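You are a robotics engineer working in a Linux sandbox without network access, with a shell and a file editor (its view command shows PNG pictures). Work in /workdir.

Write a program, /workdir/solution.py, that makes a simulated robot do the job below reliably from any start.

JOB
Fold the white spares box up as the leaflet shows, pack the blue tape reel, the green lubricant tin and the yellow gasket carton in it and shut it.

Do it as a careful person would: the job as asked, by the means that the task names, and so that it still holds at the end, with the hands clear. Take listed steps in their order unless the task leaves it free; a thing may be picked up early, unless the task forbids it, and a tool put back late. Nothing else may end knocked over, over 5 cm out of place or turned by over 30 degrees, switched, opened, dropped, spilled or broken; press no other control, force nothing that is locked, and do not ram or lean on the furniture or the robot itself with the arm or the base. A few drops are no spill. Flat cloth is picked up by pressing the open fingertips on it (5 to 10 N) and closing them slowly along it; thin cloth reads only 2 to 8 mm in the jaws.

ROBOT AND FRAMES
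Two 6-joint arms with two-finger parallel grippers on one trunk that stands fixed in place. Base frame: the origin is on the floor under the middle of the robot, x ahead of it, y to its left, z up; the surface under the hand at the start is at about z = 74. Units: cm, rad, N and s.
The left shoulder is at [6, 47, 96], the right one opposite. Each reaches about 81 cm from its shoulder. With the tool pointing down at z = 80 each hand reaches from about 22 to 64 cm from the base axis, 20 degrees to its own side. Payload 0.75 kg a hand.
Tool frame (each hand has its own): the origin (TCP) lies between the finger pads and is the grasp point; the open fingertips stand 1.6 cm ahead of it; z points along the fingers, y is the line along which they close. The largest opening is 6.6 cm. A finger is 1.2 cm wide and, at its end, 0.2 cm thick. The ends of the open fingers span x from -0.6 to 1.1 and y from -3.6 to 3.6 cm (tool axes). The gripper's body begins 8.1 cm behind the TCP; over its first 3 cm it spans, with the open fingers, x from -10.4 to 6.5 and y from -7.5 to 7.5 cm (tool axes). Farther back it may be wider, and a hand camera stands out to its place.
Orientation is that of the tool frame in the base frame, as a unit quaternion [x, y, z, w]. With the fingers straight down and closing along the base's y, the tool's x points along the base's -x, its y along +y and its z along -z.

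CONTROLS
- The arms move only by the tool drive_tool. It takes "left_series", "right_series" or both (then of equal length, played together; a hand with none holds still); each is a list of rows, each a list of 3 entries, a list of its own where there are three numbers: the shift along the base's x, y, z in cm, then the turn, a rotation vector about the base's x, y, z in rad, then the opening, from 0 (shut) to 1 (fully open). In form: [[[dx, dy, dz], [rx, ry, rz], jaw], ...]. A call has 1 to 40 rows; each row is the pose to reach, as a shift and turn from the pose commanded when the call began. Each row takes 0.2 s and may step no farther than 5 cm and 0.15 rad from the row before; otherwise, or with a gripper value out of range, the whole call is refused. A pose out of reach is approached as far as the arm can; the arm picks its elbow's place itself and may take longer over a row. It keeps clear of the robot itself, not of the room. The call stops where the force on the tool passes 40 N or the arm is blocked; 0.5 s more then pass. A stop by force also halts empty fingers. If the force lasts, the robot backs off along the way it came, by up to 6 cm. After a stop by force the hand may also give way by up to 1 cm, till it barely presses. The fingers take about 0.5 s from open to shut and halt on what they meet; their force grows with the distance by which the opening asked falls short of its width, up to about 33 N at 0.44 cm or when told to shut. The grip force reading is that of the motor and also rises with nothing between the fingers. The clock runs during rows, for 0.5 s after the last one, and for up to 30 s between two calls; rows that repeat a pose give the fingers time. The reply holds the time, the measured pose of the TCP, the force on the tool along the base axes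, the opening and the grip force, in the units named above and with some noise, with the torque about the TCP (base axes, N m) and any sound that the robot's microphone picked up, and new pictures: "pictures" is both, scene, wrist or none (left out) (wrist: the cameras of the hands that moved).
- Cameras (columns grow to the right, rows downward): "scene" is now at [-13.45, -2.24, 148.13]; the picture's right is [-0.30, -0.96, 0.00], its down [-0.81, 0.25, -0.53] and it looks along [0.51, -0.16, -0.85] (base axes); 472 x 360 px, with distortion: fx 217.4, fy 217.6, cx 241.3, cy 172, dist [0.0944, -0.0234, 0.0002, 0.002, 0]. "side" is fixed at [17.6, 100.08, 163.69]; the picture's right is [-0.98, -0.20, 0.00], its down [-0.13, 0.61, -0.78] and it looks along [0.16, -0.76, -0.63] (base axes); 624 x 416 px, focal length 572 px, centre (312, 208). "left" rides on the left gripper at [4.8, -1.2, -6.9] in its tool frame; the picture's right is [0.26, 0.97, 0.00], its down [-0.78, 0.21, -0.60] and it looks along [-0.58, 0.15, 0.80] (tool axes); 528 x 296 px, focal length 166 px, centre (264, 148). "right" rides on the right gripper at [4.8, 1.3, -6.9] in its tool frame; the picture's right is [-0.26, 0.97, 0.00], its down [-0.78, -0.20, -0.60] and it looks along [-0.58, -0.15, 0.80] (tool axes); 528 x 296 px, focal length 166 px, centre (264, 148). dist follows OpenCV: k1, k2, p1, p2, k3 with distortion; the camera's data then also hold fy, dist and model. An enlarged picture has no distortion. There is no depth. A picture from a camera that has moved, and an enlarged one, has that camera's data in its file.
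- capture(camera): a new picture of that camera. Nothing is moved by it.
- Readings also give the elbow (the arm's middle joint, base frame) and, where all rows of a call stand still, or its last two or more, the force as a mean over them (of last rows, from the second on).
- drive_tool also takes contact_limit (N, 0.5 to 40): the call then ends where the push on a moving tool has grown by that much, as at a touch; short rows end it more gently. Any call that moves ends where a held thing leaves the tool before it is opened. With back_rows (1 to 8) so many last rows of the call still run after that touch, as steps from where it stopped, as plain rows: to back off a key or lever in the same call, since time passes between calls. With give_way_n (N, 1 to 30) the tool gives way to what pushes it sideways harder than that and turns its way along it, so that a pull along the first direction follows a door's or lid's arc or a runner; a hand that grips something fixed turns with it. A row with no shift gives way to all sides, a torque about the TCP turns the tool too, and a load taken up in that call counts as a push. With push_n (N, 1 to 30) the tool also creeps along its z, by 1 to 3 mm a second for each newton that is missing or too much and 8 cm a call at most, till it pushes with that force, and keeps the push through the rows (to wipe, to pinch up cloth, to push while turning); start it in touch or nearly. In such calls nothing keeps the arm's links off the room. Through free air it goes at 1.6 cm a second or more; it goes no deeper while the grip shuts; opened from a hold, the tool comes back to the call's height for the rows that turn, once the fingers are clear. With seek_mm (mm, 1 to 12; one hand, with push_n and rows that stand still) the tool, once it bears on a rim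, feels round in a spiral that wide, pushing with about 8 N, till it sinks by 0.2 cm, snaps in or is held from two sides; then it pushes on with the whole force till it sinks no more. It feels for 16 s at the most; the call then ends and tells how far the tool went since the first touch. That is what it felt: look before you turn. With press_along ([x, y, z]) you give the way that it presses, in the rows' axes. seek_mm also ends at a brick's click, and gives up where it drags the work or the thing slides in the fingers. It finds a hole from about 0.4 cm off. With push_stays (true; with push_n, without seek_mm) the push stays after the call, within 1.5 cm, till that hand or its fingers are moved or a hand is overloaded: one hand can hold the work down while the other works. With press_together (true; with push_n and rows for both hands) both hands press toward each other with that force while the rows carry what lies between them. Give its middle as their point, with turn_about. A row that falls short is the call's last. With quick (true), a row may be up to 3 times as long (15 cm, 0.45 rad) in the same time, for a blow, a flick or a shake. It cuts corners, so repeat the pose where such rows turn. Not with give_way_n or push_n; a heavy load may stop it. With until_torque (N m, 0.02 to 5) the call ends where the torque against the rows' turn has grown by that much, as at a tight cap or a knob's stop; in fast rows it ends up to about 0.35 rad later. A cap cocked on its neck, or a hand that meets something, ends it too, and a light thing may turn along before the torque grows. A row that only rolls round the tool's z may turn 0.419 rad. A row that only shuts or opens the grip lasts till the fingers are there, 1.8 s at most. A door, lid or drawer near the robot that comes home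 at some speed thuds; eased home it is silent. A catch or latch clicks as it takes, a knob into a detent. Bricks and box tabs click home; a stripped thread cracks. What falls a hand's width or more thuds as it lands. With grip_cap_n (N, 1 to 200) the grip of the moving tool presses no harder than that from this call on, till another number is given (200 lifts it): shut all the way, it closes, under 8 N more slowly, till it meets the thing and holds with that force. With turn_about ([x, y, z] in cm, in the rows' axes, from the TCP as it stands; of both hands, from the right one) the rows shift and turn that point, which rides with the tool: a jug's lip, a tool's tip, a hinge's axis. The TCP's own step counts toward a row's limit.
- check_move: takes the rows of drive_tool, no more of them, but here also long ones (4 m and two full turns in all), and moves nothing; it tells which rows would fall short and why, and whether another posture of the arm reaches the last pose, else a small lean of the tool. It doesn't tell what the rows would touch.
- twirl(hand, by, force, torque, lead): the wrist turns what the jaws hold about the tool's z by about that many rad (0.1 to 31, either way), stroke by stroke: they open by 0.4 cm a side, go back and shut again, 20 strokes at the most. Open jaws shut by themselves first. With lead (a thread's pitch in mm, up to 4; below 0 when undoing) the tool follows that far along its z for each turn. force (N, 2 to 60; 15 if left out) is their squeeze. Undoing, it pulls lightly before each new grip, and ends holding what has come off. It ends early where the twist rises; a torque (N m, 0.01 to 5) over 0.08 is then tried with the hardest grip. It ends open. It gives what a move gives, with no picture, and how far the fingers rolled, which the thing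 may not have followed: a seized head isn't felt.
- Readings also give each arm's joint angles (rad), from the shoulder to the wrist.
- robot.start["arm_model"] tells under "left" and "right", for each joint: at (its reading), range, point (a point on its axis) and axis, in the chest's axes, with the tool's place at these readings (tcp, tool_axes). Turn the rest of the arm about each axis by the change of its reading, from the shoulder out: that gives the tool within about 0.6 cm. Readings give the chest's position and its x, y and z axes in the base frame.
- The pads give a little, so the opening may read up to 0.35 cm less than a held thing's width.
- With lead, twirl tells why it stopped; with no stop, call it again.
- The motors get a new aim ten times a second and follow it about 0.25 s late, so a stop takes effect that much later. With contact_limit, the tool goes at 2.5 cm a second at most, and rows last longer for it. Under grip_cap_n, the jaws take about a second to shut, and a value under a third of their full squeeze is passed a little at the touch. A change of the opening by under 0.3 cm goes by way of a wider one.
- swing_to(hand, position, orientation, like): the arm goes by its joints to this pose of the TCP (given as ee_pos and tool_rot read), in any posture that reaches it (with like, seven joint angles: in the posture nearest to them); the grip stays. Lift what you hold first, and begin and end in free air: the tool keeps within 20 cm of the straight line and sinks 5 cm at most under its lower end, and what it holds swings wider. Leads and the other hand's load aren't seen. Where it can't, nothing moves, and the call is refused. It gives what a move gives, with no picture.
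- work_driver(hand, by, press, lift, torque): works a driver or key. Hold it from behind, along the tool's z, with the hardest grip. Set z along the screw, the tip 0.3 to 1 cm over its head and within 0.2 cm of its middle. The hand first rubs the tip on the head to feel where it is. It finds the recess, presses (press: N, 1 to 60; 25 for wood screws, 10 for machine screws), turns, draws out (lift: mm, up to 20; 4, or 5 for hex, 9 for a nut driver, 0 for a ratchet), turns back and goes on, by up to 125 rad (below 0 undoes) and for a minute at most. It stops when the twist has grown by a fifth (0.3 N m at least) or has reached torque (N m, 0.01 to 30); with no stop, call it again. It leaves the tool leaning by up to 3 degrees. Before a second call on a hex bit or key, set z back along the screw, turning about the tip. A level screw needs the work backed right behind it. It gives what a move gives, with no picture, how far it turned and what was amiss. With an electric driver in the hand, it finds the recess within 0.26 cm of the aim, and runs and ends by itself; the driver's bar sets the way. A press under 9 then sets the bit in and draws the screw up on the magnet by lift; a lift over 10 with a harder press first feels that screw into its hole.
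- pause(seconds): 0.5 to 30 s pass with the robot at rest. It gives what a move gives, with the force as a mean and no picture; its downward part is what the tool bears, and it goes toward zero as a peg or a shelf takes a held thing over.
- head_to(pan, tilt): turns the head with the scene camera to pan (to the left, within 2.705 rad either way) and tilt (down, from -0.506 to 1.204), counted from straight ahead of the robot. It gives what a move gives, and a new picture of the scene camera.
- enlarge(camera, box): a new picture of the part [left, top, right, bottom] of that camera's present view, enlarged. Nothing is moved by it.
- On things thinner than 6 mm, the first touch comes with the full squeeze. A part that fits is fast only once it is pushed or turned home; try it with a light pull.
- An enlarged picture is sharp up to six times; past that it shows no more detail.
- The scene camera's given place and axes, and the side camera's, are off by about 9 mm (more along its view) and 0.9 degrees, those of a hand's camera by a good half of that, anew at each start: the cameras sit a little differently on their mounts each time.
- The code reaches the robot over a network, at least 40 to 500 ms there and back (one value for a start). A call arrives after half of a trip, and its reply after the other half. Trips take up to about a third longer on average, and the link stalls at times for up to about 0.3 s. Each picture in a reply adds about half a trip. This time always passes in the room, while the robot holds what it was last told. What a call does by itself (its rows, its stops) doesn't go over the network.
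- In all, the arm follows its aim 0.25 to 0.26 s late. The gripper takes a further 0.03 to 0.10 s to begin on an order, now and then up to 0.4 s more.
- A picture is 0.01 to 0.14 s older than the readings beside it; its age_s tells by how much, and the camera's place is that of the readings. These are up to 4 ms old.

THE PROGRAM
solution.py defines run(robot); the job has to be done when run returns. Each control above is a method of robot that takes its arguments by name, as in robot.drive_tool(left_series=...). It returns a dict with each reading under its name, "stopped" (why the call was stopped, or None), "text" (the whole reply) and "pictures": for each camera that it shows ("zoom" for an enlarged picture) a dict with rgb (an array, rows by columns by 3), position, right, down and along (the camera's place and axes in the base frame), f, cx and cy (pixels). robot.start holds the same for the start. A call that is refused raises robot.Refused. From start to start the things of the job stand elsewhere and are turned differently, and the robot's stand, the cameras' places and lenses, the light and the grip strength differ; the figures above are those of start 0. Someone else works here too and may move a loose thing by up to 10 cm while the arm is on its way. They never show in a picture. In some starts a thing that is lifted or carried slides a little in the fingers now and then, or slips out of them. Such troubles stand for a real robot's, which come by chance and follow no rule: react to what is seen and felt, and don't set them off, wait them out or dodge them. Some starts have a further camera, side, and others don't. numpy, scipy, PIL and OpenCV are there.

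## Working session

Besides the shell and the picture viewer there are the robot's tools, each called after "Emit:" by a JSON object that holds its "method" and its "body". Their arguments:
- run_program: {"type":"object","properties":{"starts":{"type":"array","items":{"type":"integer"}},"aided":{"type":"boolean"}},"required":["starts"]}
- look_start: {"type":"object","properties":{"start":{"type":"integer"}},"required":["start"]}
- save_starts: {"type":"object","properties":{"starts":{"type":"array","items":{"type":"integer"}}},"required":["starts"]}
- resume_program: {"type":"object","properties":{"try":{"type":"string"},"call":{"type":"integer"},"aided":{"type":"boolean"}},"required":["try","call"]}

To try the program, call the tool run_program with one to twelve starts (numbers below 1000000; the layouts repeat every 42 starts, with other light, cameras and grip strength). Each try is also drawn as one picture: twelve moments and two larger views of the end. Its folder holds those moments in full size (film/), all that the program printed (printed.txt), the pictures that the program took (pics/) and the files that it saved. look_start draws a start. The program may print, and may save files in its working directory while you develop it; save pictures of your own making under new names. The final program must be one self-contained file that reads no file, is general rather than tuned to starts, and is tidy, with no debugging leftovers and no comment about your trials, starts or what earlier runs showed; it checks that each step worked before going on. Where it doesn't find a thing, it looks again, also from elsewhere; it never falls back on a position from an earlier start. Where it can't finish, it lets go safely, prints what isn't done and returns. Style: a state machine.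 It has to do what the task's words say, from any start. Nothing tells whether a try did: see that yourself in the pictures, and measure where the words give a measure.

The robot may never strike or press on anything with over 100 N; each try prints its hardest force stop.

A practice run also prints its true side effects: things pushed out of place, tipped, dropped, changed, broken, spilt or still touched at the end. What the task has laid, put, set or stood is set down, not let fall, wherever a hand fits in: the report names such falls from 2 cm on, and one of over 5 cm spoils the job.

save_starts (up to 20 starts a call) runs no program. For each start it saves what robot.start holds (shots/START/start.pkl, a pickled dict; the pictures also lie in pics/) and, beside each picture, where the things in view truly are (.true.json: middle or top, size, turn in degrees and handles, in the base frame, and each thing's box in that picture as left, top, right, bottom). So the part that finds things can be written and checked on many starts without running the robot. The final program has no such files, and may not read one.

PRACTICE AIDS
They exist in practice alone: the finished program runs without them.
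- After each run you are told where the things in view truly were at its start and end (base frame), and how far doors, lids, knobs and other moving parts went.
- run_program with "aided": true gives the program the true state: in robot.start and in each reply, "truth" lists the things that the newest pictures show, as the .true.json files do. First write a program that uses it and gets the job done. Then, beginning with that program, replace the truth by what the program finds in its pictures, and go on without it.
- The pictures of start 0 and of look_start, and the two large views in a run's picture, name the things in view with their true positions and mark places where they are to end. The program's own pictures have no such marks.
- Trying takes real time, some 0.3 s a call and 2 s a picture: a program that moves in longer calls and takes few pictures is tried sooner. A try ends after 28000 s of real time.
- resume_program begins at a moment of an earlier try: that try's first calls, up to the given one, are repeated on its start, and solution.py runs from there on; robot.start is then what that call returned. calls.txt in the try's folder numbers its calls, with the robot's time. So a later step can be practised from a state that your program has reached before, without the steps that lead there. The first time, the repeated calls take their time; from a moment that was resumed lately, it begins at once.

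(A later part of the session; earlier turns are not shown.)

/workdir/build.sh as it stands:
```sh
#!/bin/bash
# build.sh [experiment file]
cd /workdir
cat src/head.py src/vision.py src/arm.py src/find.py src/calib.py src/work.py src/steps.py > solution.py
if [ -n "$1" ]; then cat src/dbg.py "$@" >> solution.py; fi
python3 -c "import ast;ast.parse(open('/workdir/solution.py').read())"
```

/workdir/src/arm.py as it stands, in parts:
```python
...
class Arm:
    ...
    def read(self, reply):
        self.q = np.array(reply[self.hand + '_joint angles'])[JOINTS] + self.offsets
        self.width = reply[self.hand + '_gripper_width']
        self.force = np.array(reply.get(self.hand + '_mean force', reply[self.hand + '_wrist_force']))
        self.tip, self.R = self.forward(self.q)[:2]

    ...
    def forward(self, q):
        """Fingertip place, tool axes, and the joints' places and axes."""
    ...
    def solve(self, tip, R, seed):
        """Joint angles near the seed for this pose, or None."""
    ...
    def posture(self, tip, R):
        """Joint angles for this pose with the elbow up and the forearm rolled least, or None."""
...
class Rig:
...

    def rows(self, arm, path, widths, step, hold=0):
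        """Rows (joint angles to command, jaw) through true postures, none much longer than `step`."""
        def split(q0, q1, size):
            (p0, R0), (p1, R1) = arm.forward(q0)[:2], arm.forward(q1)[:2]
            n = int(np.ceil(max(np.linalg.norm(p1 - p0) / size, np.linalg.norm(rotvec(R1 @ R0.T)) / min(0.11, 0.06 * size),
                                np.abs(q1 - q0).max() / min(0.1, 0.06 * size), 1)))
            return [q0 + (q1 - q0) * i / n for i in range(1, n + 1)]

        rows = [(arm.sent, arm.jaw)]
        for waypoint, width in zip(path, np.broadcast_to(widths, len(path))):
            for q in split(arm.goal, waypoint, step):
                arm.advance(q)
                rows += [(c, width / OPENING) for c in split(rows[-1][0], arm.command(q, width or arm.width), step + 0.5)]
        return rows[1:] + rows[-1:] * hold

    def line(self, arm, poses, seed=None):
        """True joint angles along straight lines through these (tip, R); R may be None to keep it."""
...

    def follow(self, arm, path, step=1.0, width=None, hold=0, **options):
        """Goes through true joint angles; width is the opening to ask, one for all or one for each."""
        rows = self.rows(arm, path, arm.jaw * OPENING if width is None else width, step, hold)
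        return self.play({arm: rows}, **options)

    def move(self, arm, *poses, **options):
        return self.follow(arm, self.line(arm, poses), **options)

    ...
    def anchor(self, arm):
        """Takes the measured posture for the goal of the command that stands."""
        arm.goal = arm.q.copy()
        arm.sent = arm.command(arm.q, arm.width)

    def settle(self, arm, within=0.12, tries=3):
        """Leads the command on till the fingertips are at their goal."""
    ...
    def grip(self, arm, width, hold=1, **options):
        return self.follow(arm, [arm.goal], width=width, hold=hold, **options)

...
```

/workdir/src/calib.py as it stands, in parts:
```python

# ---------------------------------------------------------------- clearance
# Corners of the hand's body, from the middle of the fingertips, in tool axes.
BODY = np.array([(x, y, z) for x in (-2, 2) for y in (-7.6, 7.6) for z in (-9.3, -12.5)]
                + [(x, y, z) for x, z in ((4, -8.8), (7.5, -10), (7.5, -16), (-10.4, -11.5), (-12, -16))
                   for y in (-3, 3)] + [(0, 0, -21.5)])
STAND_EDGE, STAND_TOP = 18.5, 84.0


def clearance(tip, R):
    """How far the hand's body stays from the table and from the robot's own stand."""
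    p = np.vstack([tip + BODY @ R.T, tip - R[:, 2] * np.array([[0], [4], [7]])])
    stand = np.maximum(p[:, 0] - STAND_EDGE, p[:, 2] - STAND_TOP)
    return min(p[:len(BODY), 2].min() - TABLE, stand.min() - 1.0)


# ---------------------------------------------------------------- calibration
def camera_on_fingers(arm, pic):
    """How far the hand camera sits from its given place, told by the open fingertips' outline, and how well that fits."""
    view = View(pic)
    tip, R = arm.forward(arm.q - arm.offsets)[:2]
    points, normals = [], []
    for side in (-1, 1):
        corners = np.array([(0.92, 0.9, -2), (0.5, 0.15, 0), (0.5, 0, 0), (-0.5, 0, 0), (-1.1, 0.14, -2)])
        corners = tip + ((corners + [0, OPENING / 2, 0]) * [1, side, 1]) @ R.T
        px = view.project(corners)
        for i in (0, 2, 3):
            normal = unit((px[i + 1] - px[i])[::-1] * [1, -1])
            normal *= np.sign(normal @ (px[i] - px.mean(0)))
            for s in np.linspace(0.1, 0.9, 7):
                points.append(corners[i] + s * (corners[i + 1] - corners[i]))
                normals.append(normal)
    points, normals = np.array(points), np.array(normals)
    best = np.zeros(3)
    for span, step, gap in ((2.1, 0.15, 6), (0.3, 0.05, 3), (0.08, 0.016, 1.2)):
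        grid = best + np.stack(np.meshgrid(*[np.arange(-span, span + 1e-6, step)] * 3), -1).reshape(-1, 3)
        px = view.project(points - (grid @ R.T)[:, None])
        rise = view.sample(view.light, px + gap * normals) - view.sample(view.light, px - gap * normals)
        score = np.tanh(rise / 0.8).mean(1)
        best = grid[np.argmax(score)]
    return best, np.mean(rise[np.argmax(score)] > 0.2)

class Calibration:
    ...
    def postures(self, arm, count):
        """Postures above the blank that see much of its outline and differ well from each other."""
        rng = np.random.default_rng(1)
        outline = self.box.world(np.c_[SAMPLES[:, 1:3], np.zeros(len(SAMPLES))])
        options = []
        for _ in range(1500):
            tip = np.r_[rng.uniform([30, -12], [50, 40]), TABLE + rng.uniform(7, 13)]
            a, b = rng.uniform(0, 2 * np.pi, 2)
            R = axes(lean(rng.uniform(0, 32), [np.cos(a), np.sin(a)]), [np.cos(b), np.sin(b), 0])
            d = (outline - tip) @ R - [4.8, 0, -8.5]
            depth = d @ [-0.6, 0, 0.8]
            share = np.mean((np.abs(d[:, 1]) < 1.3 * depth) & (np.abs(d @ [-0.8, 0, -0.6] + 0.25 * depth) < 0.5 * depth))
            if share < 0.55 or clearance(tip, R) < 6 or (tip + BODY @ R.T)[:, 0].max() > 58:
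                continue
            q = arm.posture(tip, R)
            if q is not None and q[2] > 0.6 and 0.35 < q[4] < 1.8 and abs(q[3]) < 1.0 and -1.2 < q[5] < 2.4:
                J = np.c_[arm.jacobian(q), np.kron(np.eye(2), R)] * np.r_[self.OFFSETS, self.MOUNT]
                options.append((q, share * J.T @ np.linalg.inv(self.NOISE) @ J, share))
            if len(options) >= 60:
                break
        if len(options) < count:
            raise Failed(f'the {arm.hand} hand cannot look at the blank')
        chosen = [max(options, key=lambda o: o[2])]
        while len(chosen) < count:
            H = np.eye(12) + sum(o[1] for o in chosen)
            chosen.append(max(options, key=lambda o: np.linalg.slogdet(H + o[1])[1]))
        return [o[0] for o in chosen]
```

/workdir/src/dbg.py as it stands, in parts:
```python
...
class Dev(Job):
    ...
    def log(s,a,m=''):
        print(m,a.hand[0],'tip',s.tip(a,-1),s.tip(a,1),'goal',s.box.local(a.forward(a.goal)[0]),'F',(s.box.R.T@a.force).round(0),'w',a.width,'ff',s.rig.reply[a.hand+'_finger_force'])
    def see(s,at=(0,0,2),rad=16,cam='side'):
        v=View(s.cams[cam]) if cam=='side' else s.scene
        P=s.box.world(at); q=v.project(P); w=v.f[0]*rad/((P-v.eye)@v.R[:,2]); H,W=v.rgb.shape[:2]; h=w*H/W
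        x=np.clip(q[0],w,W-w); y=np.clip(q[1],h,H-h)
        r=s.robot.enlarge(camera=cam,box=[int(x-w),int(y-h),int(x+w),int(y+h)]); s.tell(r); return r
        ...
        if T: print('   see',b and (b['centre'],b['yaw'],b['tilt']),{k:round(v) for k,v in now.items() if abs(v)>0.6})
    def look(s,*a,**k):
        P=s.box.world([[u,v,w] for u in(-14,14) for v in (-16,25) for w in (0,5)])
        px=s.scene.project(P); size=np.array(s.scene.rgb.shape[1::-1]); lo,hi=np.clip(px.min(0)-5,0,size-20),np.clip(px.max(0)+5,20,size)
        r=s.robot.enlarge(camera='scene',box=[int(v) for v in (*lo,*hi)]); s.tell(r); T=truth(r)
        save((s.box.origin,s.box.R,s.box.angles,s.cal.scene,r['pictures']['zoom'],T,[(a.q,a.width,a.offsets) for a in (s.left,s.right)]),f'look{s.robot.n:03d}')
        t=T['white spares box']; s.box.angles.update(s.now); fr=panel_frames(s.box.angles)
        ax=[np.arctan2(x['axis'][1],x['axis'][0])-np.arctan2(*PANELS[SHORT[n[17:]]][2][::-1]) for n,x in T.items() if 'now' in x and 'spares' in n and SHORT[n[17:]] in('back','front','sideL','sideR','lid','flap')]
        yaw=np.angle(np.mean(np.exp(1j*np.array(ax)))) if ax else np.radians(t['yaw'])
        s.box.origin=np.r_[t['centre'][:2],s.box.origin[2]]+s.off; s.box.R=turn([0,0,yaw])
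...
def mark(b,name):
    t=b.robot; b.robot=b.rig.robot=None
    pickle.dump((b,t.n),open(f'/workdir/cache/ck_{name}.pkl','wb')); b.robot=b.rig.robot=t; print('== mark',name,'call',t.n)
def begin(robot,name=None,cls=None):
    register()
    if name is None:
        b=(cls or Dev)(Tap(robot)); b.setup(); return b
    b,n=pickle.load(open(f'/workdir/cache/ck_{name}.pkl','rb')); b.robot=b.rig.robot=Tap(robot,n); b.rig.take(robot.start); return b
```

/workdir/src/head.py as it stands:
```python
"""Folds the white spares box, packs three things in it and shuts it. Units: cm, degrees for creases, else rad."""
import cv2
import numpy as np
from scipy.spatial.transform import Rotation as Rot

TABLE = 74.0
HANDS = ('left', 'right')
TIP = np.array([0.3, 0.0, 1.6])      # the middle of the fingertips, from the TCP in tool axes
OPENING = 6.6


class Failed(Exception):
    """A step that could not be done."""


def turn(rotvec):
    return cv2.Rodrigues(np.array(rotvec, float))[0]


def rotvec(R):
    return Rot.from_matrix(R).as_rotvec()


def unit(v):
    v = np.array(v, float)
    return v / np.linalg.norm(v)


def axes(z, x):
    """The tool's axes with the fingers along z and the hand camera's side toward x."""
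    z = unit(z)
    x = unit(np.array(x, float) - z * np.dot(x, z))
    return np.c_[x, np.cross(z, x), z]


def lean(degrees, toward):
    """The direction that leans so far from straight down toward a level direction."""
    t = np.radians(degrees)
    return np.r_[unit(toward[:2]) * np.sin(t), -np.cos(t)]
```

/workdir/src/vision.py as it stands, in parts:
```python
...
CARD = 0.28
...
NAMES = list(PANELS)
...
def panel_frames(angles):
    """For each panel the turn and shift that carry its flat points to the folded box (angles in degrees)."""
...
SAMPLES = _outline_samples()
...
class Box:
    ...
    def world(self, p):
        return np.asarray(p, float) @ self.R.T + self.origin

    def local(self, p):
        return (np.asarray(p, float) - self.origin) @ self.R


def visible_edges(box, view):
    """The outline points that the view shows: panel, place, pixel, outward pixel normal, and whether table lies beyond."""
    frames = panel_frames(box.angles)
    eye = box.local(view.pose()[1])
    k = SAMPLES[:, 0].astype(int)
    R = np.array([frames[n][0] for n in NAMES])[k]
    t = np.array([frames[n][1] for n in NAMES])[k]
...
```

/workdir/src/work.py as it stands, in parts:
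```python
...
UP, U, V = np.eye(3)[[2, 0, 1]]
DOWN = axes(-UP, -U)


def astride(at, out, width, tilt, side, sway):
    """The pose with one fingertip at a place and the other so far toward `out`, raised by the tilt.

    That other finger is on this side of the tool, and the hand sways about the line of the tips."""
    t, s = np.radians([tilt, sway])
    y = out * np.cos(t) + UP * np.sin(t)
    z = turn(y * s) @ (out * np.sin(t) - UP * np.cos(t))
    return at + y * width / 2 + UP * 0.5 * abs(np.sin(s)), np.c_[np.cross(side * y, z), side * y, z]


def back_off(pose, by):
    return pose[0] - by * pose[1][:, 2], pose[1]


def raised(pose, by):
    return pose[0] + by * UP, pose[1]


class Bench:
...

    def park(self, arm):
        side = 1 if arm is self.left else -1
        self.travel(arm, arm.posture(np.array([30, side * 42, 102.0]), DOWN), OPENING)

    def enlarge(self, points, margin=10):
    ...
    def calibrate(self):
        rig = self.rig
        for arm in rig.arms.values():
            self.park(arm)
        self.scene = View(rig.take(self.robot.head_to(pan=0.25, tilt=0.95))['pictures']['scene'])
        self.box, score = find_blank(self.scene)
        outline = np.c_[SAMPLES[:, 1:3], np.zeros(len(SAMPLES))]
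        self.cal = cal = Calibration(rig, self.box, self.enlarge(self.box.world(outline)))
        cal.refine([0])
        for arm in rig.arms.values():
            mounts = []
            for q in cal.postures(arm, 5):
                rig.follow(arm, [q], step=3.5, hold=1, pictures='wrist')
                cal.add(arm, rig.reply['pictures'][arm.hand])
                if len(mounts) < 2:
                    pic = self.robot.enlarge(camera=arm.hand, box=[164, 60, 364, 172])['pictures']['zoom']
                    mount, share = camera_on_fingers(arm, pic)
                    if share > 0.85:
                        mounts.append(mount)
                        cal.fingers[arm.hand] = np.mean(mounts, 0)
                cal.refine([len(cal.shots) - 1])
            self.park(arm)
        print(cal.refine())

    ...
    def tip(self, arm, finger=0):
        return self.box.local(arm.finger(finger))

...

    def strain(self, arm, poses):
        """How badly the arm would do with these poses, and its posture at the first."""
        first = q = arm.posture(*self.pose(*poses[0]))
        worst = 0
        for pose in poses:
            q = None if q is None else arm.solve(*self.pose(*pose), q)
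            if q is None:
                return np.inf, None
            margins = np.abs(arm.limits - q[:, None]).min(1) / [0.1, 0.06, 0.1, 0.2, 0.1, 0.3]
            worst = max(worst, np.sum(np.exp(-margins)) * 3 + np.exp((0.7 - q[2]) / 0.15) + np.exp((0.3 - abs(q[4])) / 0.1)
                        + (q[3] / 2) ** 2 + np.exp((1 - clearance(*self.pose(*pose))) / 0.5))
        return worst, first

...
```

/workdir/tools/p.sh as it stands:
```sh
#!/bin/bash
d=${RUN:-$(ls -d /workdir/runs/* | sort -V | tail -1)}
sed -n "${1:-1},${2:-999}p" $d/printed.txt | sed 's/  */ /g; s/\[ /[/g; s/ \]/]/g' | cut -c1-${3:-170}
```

```bash
cd /workdir; python3 - <<'E'
s=open('src/arm.py').read()
s=s.replace('''    def rows(self, arm, path, widths, step, hold=0):''','''    def rows(self, arm, path, widths, pushes, step, hold=0):''')
s=s.replace('''        for waypoint, width in zip(path, np.broadcast_to(widths, len(path))):
''','''        for waypoint, width, arm.push in zip(path, np.broadcast_to(widths, len(path)), np.broadcast_to(pushes, (len(path), 3))):
''')
s=s.replace('''width=None, hold=0, **options):
        """Goes through true joint angles; width is the opening to ask, one for all or one for each."""
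        rows = self.rows(arm, path, arm.jaw * OPENING if width is None else width, step, hold)''','''width=None, push=None, hold=0, **options):
        """Goes through true joint angles; the opening to ask and the push are one for all or one for each."""
        rows = self.rows(arm, path, arm.jaw * OPENING if width is None else width, arm.push if push is None else push, step, hold)''')
open('src/arm.py','w').write(s)
s=open('src/calib.py').read()
a=s.index("# ---------------------------------------------------------------- clearance"); b=s.index("# ---------------------------------------------------------------- calibration")
s=s[:a]+'''# ---------------------------------------------------------------- clearance
# The hand's body as blocks (low and high corner), from the middle of the fingertips in tool axes.
BLOCKS = np.array([[[-2, -7.6, -12.5], [2, 7.6, -9.3]], [[2, -3, -16], [5, 3, -8.8]], [[5, -3, -16], [7.5, 3, -10]],
                   [[-10.4, -3, -16], [-2, 3, -11.5]], [[-12, -3, -17], [-10.4, 3, -13]], [[-3.5, -3.5, -24], [3.5, 3.5, -12.5]]])
STAND_EDGE, STAND_TOP = 18.5, 84.0


def block_points(blocks, spacing=2.5):
    grids = [np.meshgrid(*[np.linspace(a, b, int((b - a) / spacing) + 2) for a, b in zip(*block)]) for block in blocks]
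    return np.vstack([np.reshape(grid, (3, -1)).T for grid in grids])


BODY = block_points(BLOCKS)


def finger_blocks(width):
    return np.array([[[-0.5 - 0.17 * d, min(inner, outer), -d], [0.5 + 0.17 * d, max(inner, outer), 3.1 - d]]
                     for d in (3.1, 6.2, 9.3) for side in (-1, 1)
                     for inner, outer in [(side * width / 2, side * (width / 2 + 0.2 + min(0.33 * d, 2.4)))]])


def block_gap(points, pose, blocks=BLOCKS):
    """The least distance of the points from the blocks of a hand in this pose."""
    p = ((points - pose[0]) @ pose[1])[:, None]
    out = np.maximum(blocks[:, 0] - p, p - blocks[:, 1])
    return np.min(np.linalg.norm(np.maximum(out, 0), axis=2) + np.minimum(out.max(2), 0))


def hand_gap(pose, width, other_pose, other_width):
    return min(block_gap(a[0] + np.vstack([BODY, block_points(finger_blocks(wa), 9)]) @ a[1].T, b, np.vstack([BLOCKS, finger_blocks(wb)]))
               for a, wa, b, wb in ((pose, width, other_pose, other_width), (other_pose, other_width, pose, width)))


def clearance(tip, R):
    """How far the hand's body stays from low things on the table and from the robot's own stand."""
    p = np.vstack([tip + BODY @ R.T, tip - R[:, 2] * np.array([[0], [4], [7]])])
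    stand = np.maximum(p[:, 0] - STAND_EDGE, p[:, 2] - STAND_TOP)
    return min(p[:len(BODY), 2].min() - TABLE - 2.0, stand.min())


'''+s[b:]
s=s.replace("clearance(tip, R) < 6 or","clearance(tip, R) < 5 or")
open('src/calib.py','w').write(s)
s=open('src/vision.py').read()
s=s.replace('''    def local(self, p):
        return (np.asarray(p, float) - self.origin) @ self.R
''','''    def local(self, p):
        return (np.asarray(p, float) - self.origin) @ self.R

    def outline(self, **angles):
        """Points along all edges and creases, in the base frame."""
        frames = panel_frames({**self.angles, **angles})
        points = SAMPLES[::2]
        R, t = (np.array([frames[n][i] for n in NAMES])[points[:, 0].astype(int)] for i in (0, 1))
        return self.world(np.einsum('nij,nj->ni', R, np.c_[points[:, 1:3], np.full(len(points), CARD / 2)]) + t)
''')
open('src/vision.py','w').write(s)

s=open('src/work.py').read()
a=s.index("def astride("); b=s.index("def back_off(")
s=s[:a]+'''def straddle(out, tilt, side, sway=0, swing=0):
    """Tool axes with the finger on this side of the tool toward `out`, and higher than the other by the tilt.

    The hand sways about the line of the tips and swings about the upright (degrees)."""
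    t, s, w = np.radians([tilt, sway, swing])
    y = out * np.cos(t) + UP * np.sin(t)
    z = turn(y * s) @ (out * np.sin(t) - UP * np.cos(t))
    return turn(UP * w) @ np.c_[np.cross(side * y, z), side * y, z]


def finger_at(point, R, finger, width=OPENING):
    """The pose in which the fingertip on this side is at the point."""
    return point - finger * width / 2 * R[:, 1], R


'''+s[b:]
a=s.index("    def strain(")
s=s[:a]+'''    def hand_cost(self, poses, card):
        """What it costs to have the hand's body in these poses, near the table, the stand or the card's points."""
        gaps = [min(clearance(*pose), block_gap(card, pose)) for pose in (self.pose(*pose) for pose in poses)]
        return np.exp((1.0 - min(gaps)) / 0.35)

    def arm_cost(self, arm, poses):
        """How badly the arm would do with these poses, and its postures in them."""
        path = [arm.posture(*self.pose(*poses[0]))]
        for pose in poses[1:]:
            path.append(None if path[-1] is None else arm.solve(*self.pose(*pose), path[-1]))
        if path[-1] is None:
            return np.inf, None
        q = np.array(path)
        margins = np.abs(arm.limits - q[..., None]).min(2) / [0.05, 0.06, 0.1, 0.2, 0.1, 0.3]
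        costs = (3 * np.exp(-margins).sum(1) + np.exp((0.65 - q[:, 2]) / 0.15) + np.exp((0.3 - np.abs(q[:, 4])) / 0.1)
                 + (q[:, 3] / 2) ** 2)
        return costs.max() + 0.5 * np.abs(np.diff(q[:, 3])).sum(), q

    def rank(self, options, card, count=1):
        """The cheapest of the options (cost, arm, poses, choice), each as (cost, arm, poses, choice, postures)."""
        options = sorted(((cost + self.hand_cost(poses, card), *rest, poses, choice) for cost, *rest, poses, choice in options),
                         key=lambda o: o[0])
        best = []
        for cost, arm, poses, choice in options:
            if cost > (best[-1][0] if len(best) == count else TOO_DEAR):
                break
            more, path = self.arm_cost(arm, poses)
            if cost + more < TOO_DEAR:
                best = sorted(best + [(cost + more, arm, poses, choice, path)], key=lambda o: o[0])[:count]
        return best

    def arm_gap(self, arm, q, width, other_q, other_width):
        """How far two arms in these postures stay apart."""
        a, b = arm.forward(q), self.other(arm).forward(other_q)
        forearms = [np.linspace(m[2][2], m[2][4], 9) for m in (a, b)]
        return min(hand_gap(a[:2], width, b[:2], other_width), block_gap(forearms[0], b[:2]) - 4, block_gap(forearms[1], a[:2]) - 4,
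                   np.linalg.norm(forearms[0][:, None] - forearms[1], axis=2).min() - 8)

    def room(self, arm, q, width, card):
        """How far the arm in this posture stays from everything."""
        other, pose = self.other(arm), arm.forward(q)[:2]
        return min(clearance(*pose), block_gap(card, pose, np.vstack([BLOCKS, finger_blocks(width)])), pose[0][2] - TABLE - 2.5,
                   self.arm_gap(arm, q, width, other.q, other.width))

    def travel(self, arm, q, width=None):
        """Goes by the joints to a posture in free air, by way of higher ones if need be."""
        width = arm.jaw * OPENING if width is None else width
        card = self.box.outline() if self.box else np.zeros((1, 3))
        wide = max(width, arm.width)

        def lifted(posture, by):
            return posture - by * np.array([0, 0.02, 0, 0, 0, 0])

        ways = [[q]] + [[lifted(arm.goal, by), lifted(q, by), q] for by in (5, 10, 18)]
        ways += [[lifted(arm.goal, by), self.rest(arm), lifted(q, by), q] for by in (0, 10)]
        needed = min(1.5, self.room(arm, q, wide, card) - 0.3, self.room(arm, arm.goal, wide, card) - 0.3)
        best = (-np.inf, None)
        for way in ways:
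            stops = [arm.goal] + way
            room = min(self.room(arm, p, wide, card) for a, b in zip(stops, stops[1:])
                       for p in np.linspace(a, b, int(np.abs(b - a).max() / 0.1) + 2))
            best = max(best, (room, way), key=lambda b: b[0])
            if room >= needed:
                break
        if len(best[1]) > 1: print('   travel via', len(best[1]), round(best[0], 1), round(needed, 1))
        stopped = self.rig.follow(arm, best[1], step=3.5, width=width, push=np.zeros(3), hold=1)
        self.rig.anchor(arm)
        if stopped:
            raise Failed(f'the {arm.hand} hand met something on its way')

    def go(self, arm, *poses, **options):
        return self.rig.move(arm, *[self.pose(*pose) for pose in poses], **options)

    def trace(self, arm, poses, widths=None, pushes=None, **options):
        """Goes through poses that lie close together, each with its opening and push."""
        path = [arm.goal]
        for pose in poses:
            path.append(self.rig.line(arm, [self.pose(*pose)], path[-1])[-1])
        return self.rig.follow(arm, path[1:], width=widths, push=None if pushes is None else pushes @ self.box.R.T, **options)

    def bear(self, arm, force, finger=0, **options):
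        return self.rig.bear(arm, self.box.R @ np.array(force, float), finger, **options)

    def leave(self, arm, by=6.0):
        """Draws the hand back along its fingers and up."""
        self.rig.anchor(arm)
        self.rig.move(arm, (arm.tip + 0.5 * UP - 0.5 * arm.R[:, 2], None), (arm.tip + by * (0.6 * UP - 0.7 * arm.R[:, 2]), None),
                      step=2, push=np.zeros(3))
'''
s=s.replace('''    def park(self, arm):
        side = 1 if arm is self.left else -1
        self.travel(arm, arm.posture(np.array([30, side * 42, 102.0]), DOWN), OPENING)
''','''    def rest(self, arm):
        return arm.posture(np.array([30, 42 if arm is self.left else -42, 102.0]), DOWN)

    def park(self, *arms):
        for arm in arms or (self.left, self.right):
            if np.abs(arm.goal - self.rest(arm)).max() > 0.15:
                self.travel(arm, self.rest(arm), OPENING)
''')
s=s.replace('''        for arm in rig.arms.values():
            self.park(arm)
        self.scene''','''        self.park()
        self.scene''')
s=s.replace("DOWN = axes(-UP, -U)","DOWN = axes(-UP, -U)\nTOO_DEAR = 25.0")
open('src/work.py','w').write(s)
E
cat > src/steps.py <<'E'


# ---------------------------------------------------------------- the folds
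PIN_FORCE, PINCH_FORCE, HOLD_FORCE = 24.0, 14.0, 20.0
CREASE_STIFFNESS = 0.05         # N cm for each degree of spring and each cm of crease


def spring(angle, rest=0.0):
    """By how many degrees a crease springs back from this angle."""
    return float(np.clip(angle - rest, 0, 7.6 + 0.39 * angle))


class Flap:
    """A panel at the rim of the blank: the middle of its crease, the way out from there, its length and width."""

    def __init__(self, name, crease, out, length, width):
        self.name, self.out, self.length, self.width = name, out, length, width
        self.crease, self.along = np.array([*crease, CARD / 2]), np.cross(UP, out)

    def normal(self, angle):
        """The way in which its outer face is pushed to fold it."""
        return UP * np.cos(np.radians(angle)) - self.out * np.sin(np.radians(angle))

    def face(self, angle, radius, offset):
        return self.crease + offset * self.along + radius * self.normal(angle - 90) - CARD / 2 * self.normal(angle)


SIDES = [Flap('sideL', (-9.15, 0), -U, 4.37, 11.1), Flap('sideR', (9.15, 0), U, 4.37, 11.1)]
WINGS = [Flap('wingL', (-8.7, 16.7), -U, 3.55, 9.5), Flap('wingR', (8.7, 16.7), U, 3.55, 9.5)]
FRONT = Flap('inner', (0, -10.22), -V, 4.7, 17.6)
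TUCK = Flap('flap', (0, 21.0), V, 3.45, 16.4)


class Job(Bench):
    def approach(self, arm, pose, width, back, near=0.9):
        """Brings the hand from afar to a pose, by way of the one `back`."""
        self.travel(arm, arm.posture(*self.pose(*back)), width)
        self.go(arm, (pose[0] + near * unit(back[0] - pose[0]), pose[1]), step=2)
        self.rig.settle(arm)
        self.go(arm, pose)

    def lift(self, flap, offsets=(0, 2, -2)):
        """Bends a flap that lies flat up a little: one finger pins the card, the other grips the flap's edge and rises."""
        tilt, top = -3.5, 38
        options = []
        for offset in offsets:
            pin = flap.crease + offset * flap.along - (OPENING - flap.length - 0.5) * flap.out + CARD / 2 * UP
            for arm, side, sway in product((self.left, self.right), (1, -1), (0, 7, -7)):
                first, last = (finger_at(pin, straddle(flap.out, t, side, sway), -side, w) for t, w in ((tilt, OPENING), (top, 5)))
                options.append((0.1 * abs(offset) + 0.2 * abs(sway), arm, [raised(first, 6), first, last], (pin, side, sway)))
        cost, arm, poses, (pin, side, sway), _ = self.only(self.rank(options, self.box.outline()), 'lift the ' + flap.name)
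        print('   lift', flap.name, arm.hand, round(cost, 1), pin, side, sway)

        def pivot(moves, asked, **options):
            return self.trace(arm, [finger_at(pin, straddle(flap.out, t, side, sway), -side, w) for t, w in moves], asked, **options)

        self.park(self.other(arm))
        self.approach(arm, poses[1], OPENING, poses[0])
        self.bear(arm, -PIN_FORCE * UP)
        for _ in range(4):
            drop = (self.tip(arm, -side) - self.tip(arm, side))[2]
            if 0.26 < drop < 0.36:
                break
            tilt += np.clip((drop - 0.31) * 14, -2.5, 2.5)
            pivot([(tilt, OPENING)], OPENING); self.log(arm, 'level')
        self.rig.grip(arm, 0, grip_cap_n=PINCH_FORCE); self.log(arm, 'shut')
        pin[:2] = self.tip(arm, -side)[:2]
        arm.push, arm.pushing = self.box.R @ (-PIN_FORCE * UP - 2 * flap.out), -side
        for tilt in (8, 22, top):
            pivot([(tilt, arm.width - 0.05)], 0, step=0.6); self.log(arm)
            if arm.width < flap.length - 0.6:
                break
        self.rig.anchor(arm)
        pin[:2] = self.tip(arm, -side)[:2]
        pivot([(tilt, w) for w in np.linspace(arm.width, OPENING, 4)[1:]], np.linspace(arm.width, OPENING, 4)[1:], pushes=-4 * UP)
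        self.leave(arm)

    def only(self, ranked, what):
        if not ranked:
            raise Failed(f'no hand can reach to {what}')
        return ranked[0]

    def pair(self, options, width, places, card, what):
        """The best way to work with one hand while the shut other one holds the card down on one of the places."""
        holds, best = {}, (TOO_DEAR,)
        for cost, arm, poses, choice, path in self.rank(options, card, 6):
            other = self.other(arm)
            if other not in holds:
                holds[other] = self.holds(other, places, card)
            for hold in holds[other]:
                if cost + hold[0] > best[0]:
                    break
                gap = min(self.arm_gap(arm, q, width, hold[4][1], 0) for q in path)
                total = cost + hold[0] + np.exp((2.0 - gap) / 0.5)
                if total < best[0]:
                    best = (total, arm, poses, choice, hold[2], cost, hold[0], gap)
        if len(best) == 1:
            raise Failed(f'the two hands cannot reach to {what}')
        print('   pair', what, best[1].hand, np.round([best[0], *best[5:]], 1), best[3], 'hold', best[4][1][0], best[4][1][1][:, 2], best[4][1][1][:, 0])
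        return best[1:5]

    def holds(self, arm, places, card):
        options = []
        for cost, place in places:
            reach = self.box.R.T @ unit((self.box.world(place) - arm.points[0]) * [1, 1, 0])
            for slant, swing in [(10, 0)] + list(product((22, 32), (0, 0.6, -0.6, 1.2, -1.2))) + [(40, 0), (40, 0.5), (40, -0.5)]:
                toward = turn(UP * swing) @ reach
                for roll in np.radians([0, 45, 90, 135, 180, 225, 270, 315]):
                    pose = (place + 0.15 * UP, axes(lean(slant, toward), turn(UP * roll) @ toward))
                    options.append((cost + (slant / 45) ** 2, arm, [back_off(raised(pose, 3), 4), pose], None))
        return self.rank(options, card, 120)

    def hold(self, arm, poses, against):
        """Presses the card onto the table, and a little against the way in which it will be pushed."""
        self.approach(arm, poses[1], 0, poses[0])
        self.bear(arm, -HOLD_FORCE * UP - against); self.log(arm, 'hold')

    def fold(self, flap, angle, places, offsets=(0, 2, -2)):
        """Scoops a lifted flap up with one finger and pushes it over to this angle."""
        start, slant, radius = self.box.angles[flap.name], 45, flap.length - 1.0
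        angles = np.linspace(start, angle, 16)

        def stroke(offset, side, swing):
            R = straddle(flap.out, -slant, side, 0, swing)
            points = [flap.face(a, flap.length, offset) + R[:, 2] if a < 90 - slant else flap.face(a, radius, offset) for a in angles]
            points[0][2] = max(points[0][2], 0.3)
            entry = np.r_[(flap.face(start, flap.length, offset) + flap.out)[:2], points[0][2]]
            return [finger_at(p, R, side) for p in [entry + 5 * UP, entry] + points]

        options = [(0.1 * abs(offset) + (swing / 20) ** 2, arm, stroke(offset, side, swing)[:2] + stroke(offset, side, swing)[7::5], (offset, side, swing))
                   for offset, arm, side, swing in product(offsets, (self.left, self.right), (1, -1), (0, 15, -15, 30, -30))]
        card = np.vstack([self.box.outline(**{flap.name: a}) for a in (start, 90, angle)])
        arm, _, choice, hold = self.pair(options, OPENING, places, card, 'fold the ' + flap.name)
        other, side, poses = self.other(arm), choice[1], stroke(*choice)
        self.park(arm)
        self.hold(other, hold, -4 * flap.out)
        self.approach(arm, poses[1], OPENING, poses[0]); self.log(arm)
        pushes = np.array([flap.normal(max(a, 30)) * spring(a, start) * CREASE_STIFFNESS * flap.width / radius for a in angles])
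        arm.pushing = side
        for part in np.array_split(np.arange(len(angles)), 4):
            self.trace(arm, [poses[2 + i] for i in part], OPENING, pushes[part]); self.log(arm, round(angles[part[-1]])); self.log(other); self.peek()
        self.rig.settle(arm, 0.25, 2); self.log(arm); self.peek()
        self.trace(arm, poses[:8:-1], OPENING, pushes[:6:-1] * np.linspace(0.7, 0, 9)[:, None], step=1.5)
        self.leave(arm)
        self.leave(other)

    def fold_ear(self, name, angle):
        """Sweeps an ear of a standing side round with the shut fingertips."""
        su, sv = (1 if name[-1] == 'R' else -1), (1 if name[-2] == 'B' else -1)
        angles = np.linspace(self.box.angles[name] - 25, angle, 19)
        frames = [panel_frames({**self.box.angles, name: a})[name] for a in angles]

        def stroke(R):
            poses = []
            for F, t in frames:
                point, normal = F @ [su * 12.0, sv * 9.0, 0] + t, F[:, 2]
                poses.append((point - normal * (0.2 + 0.6 * abs(normal @ R[:, 0]) + 0.4 * abs(normal @ R[:, 1])), R))
            return [raised(poses[0], 5)] + poses

        options = []
        for arm, roll in product((self.left, self.right), np.radians(np.arange(0, 360, 45))):
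            reach = self.box.R.T @ unit((self.box.world([su * 9, sv * 6, 0]) - arm.points[0]) * [1, 1, 0])
            for slant, toward in ((0, reach), (12, reach), (24, reach), (12, -su * U), (24, -su * U)):
                R = axes(lean(slant, toward), turn(UP * roll) @ U)
                options.append(((slant / 20) ** 2, arm, stroke(R)[:1] + stroke(R)[1::6], R))
        places = [(0.03 * (6 + su * u), np.array([u, v, CARD])) for u in (-su * 6, -su * 3, 0) for v in (-2.5, 2.5)]
        arm, _, R, hold = self.pair(options, 0, places, self.box.outline(), 'fold the ' + name)
        other, poses = self.other(arm), stroke(R)
        self.park(arm)
        self.hold(other, hold, 0 * U)
        self.approach(arm, poses[1], 0, poses[0]); self.log(arm)
        pushes = np.array([F[:, 2] * spring(a) * CREASE_STIFFNESS * 4.0 / 3.4 for a, (F, _) in zip(angles, frames)])
        for part in np.array_split(np.arange(len(angles)), 3):
            self.trace(arm, [poses[1 + i] for i in part], 0, pushes[part]); self.log(arm, round(angles[part[-1]])); self.peek()
        self.rig.settle(arm, 0.25, 2); self.log(arm); self.peek()
        self.trace(arm, poses[:11:-1], 0, np.zeros(3), step=1.5)
        self.leave(arm)
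        self.leave(other)

    def drag(self, arm, to):
        """Slides the flat blank so that its middle comes to this place."""
        R = self.box.R.T @ axes(-UP, [-1, 0, 0])
        pose = (np.array([0, 3, CARD]), R)
        self.approach(arm, pose, 3.0, raised(pose, 6))
        self.rig.bear(arm, -12 * UP); self.log(arm)
        goal = arm.tip + np.r_[to - self.box.origin[:2], 0]
        for _ in range(20):
            way = (goal - arm.tip) * [1, 1, 0]
            if np.linalg.norm(way) < 0.4:
                break
            self.rig.move(arm, (arm.tip + way * min(1, 4 / np.linalg.norm(way)), None), step=0.8, push=4 * unit(way) - 12 * UP); self.log(arm)
        self.leave(arm)
E
sed -i 's/^import cv2$/from itertools import product\n\nimport cv2/' src/head.py
python3 - <<'E'
s=open('/workdir/src/dbg.py').read()
s=s.replace("    def look(s,*a,**k):\n","""    def peek(s,at=(0,0,2),rad=17):
        s.see(at,rad,'side' if 'side' in s.cams else 'scene')
    def look(s,*a,**k):
""")
open('/workdir/src/dbg.py','w').write(s)
E
cat > /tmp/e.py <<'E'
def run(robot):
    b=begin(robot); rig=b.rig; L,Rr=b.left,b.right; robot=b.robot
    b.park(); b.drag(Rr,np.array([35,3])); b.park(); b.look(); mark(b,'a')
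    for f in SIDES:
        for _ in range(3):
            b.lift(f); b.look()
            if b.box.angles[f.name]>9: break
        mark(b,'l'+f.name)
        b.fold(f,136,[(0.05*(6+u),f.out*u+v*V+CARD*UP) for u in (-6,-3,0) for v in (-3,0,3)]); b.park(); b.look(); mark(b,f.name)
E
./build.sh /tmp/e.py
```

```text
(no output)
```

Emit:
{"method": "run_program", "body": {"starts": [31], "aided": true}}

```text
start 31: the program crashed; ended at 16 s after 7 calls; force stops 0; side effects: spares box is still touched; picture: runs/032_start31/film.png
truly, at the start (base frame, cm): white spares box middle [33.6, -0.5, 74.1], turned -74.0 degrees; blue tape reel middle [49.9, -18.2, 74.8], turned -95.0 degrees; white spares box inside top [33.7, -0.5, 74.3], turned -74.0 degrees; green lubricant tin middle [34.8, -20.5, 74.9], turned -124.0 degrees; yellow gasket carton middle [58.3, -18.8, 74.9], turned 120.0 degrees; black diffuser middle [36.1, -34.2, 75.2], turned -90.0 degrees; black diffuser middle [27.3, -34.2, 75.2], turned -90.0 degrees; black diffuser middle [44.9, -34.2, 75.2], turned -90.0 degrees; white spares box back wall middle [41.3, 1.8, 74.1], turned to -0.0 degrees (shut 90.0, open 0.0); white spares box left side middle [30.4, 10.3, 74.1], turned to 0.0 degrees (shut 90.0, open 0.0); white spares box left back ear middle [38.1, 12.6, 74.1], turned to 0.0 degrees (shut 90.0, open 0.0); cream impeller middle [36.1, -43.0, 75.0], turned -73.0 degrees; white spares box front wall middle [25.8, -2.8, 74.1], turned to -0.0 degrees (shut 90.0, open 0.0); white spares box left front ear middle [22.4, 8.0, 74.1], turned to -0.0 degrees (shut 90.0, open 0.0); white spares box wall top middle [23.4, -3.5, 74.1], turned to -0.0 degrees (shut 90.0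, open 0.0); cream impeller middle [27.3, -43.0, 75.0], turned -90.0 degrees
truly, at the end (base frame, cm): white spares box middle [33.6, -0.5, 74.1], turned -74.0 degrees; blue tape reel middle [49.9, -18.2, 74.8], turned -95.0 degrees; white spares box inside top [33.7, -0.5, 74.3], turned -74.0 degrees; green lubricant tin middle [34.8, -20.5, 74.9], turned -124.0 degrees; yellow gasket carton middle [58.3, -18.8, 74.9], turned 120.0 degrees; white spares box back wall middle [41.3, 1.8, 74.1], turned to 0.1 degrees (shut 90.0, open 0.0); white spares box front wall middle [25.8, -2.8, 74.2], turned to -0.0 degrees (shut 90.0, open 0.0); white spares box right side middle [36.8, -11.4, 74.1], turned to 0.0 degrees (shut 90.0, open 0.0); white spares box left side middle [30.4, 10.3, 74.1], turned to 0.0 degrees (shut 90.0, open 0.0); white spares box right back ear middle [44.4, -9.1, 74.1], turned to 0.1 degrees (shut 90.0, open 0.0); white spares box lid middle [48.6, 3.9, 74.2], turned to -0.0 degrees (shut 90.0, open 0.0); white spares box left back ear middle [38.1, 12.6, 74.1], turned to 0.0 degrees (shut 90.0, open 0.0); white spares box wall top middle [23.4, -3.5, 74.2], turned to -0.0 degrees (shut 90.0, open 0.0); white spares box right front ear middle [28.8, -13.7, 74.2], turned to -0.0 degrees (shut 90.0, open 0.0); white spares box right lid wing middle [51.7, -5.9, 74.2], turned to 0.0 degrees (shut 90.0, open 0.0); white spares box inner wall middle [21.1, -4.2, 74.2], turned to -0.0 degrees (shut 90.0, open 0.0)
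truly, parts that move: white spares box back wall turns from 90 (shut) to 0 (open) degrees: -0 at the start, -0 to 0.1 on the way, 0.1 at the end; white spares box left side turns from 90 (shut) to 0 (open) degrees: 0 at the start, 0 to 0 on the way, 0 at the end; white spares box left back ear turns from 90 (shut) to 0 (open) degrees: 0 at the start, 0 to 0 on the way, 0 at the end; white spares box front wall turns from 90 (shut) to 0 (open) degrees: -0 at the start, -0 to -0 on the way, -0 at the end; white spares box left front ear turns from 90 (shut) to 0 (open) degrees: -0 at the start, -0 to -0 on the way, -0 at the end; white spares box wall top turns from 90 (shut) to 0 (open) degrees: -0 at the start, -0 to -0 on the way, -0 at the end; white spares box right side turns from 90 (shut) to 0 (open) degrees: 0 at the start, 0 to 0 on the way, 0 at the end; white spares box lid turns from 90 (shut) to 0 (open) degrees: -0 at the start, -0 to -0 on the way, -0 at the end
box [ 0.37 -0.21  0.  ] [33.97 -0.71 74.07] -74.4
 r tip [1.6  2.62 0.17] [-1.26  3.41  0.17] goal [0.   2.99 0.28] F [-3.  3. 16.] w 2.96 ff 0.0
Traceback (most recent call last):
  File "solution.py", line 1185, in run
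    b.park(); b.drag(Rr,np.array([35,3])); b.park(); b.look(); mark(b,'a')
              ~~~~~~^^^^^^^^^^^^^^^^^^^^^
  File "solution.py", line 1112, in drag
    self.rig.move(arm, (arm.tip + way * min(1, 4 / np.linalg.norm(way)), None), step=0.8, push=4 * unit(way) - 12 * UP); self.log(arm)
    ~~~~~~~~~~~~~^^^^^^^^^^^^^^^^^^^^^^^^^^^^^^^^^^^^^^^^^^^^^^^^^^^^^^^^^^^^^^^^^^^^^^^^^^^^^^^^^^^^^^^^^^^^^^^^^^^^^^
  File "solution.py", line 518, in move
    return self.follow(arm, self.line(arm, poses), **options)
                            ~~~~~~~~~^^^^^^^^^^^^
  File "solution.py", line 508, in line
    raise Failed(f'the {arm.hand} hand cannot reach {np.round(tip, 1)}')
sol.Failed: the right hand cannot reach [38.   3.6 74.2]
```

```bash
cd /workdir; tools/p.sh 1 48
```

```text
box [0.37 -0.21 0.] [33.97 -0.71 74.07] -74.4
 r tip [1.6 2.62 0.17] [-1.26 3.41 0.17] goal [0. 2.99 0.28] F [-3. 3. 16.] w 2.96 ff 0.0
Traceback (most recent call last):
 File "solution.py", line 1185, in run
 b.park(); b.drag(Rr,np.array([35,3])); b.park(); b.look(); mark(b,'a')
 ~~~~~~^^^^^^^^^^^^^^^^^^^^^
 File "solution.py", line 1112, in drag
 self.rig.move(arm, (arm.tip + way * min(1, 4 / np.linalg.norm(way)), None), step=0.8, push=4 * unit(way) - 12 * UP); self.log(arm)
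 ~~~~~~~~~~~~~^^^^^^^^^^^^^^^^^^^^^^^^^^^^^^^^^^^^^^^^^^^^^^^^^^^^^^^^^^^^^^^^^^^^^^^^^^^^^^^^^^^^^^^^^^^^^^^^^^^^^^
 File "solution.py", line 518, in move
 return self.follow(arm, self.line(arm, poses), **options)
 ~~~~~~~~~^^^^^^^^^^^^
 File "solution.py", line 508, in line
 raise Failed(f'the {arm.hand} hand cannot reach {np.round(tip, 1)}')
sol.Failed: the right hand cannot reach [38. 3.6 74.2]
```

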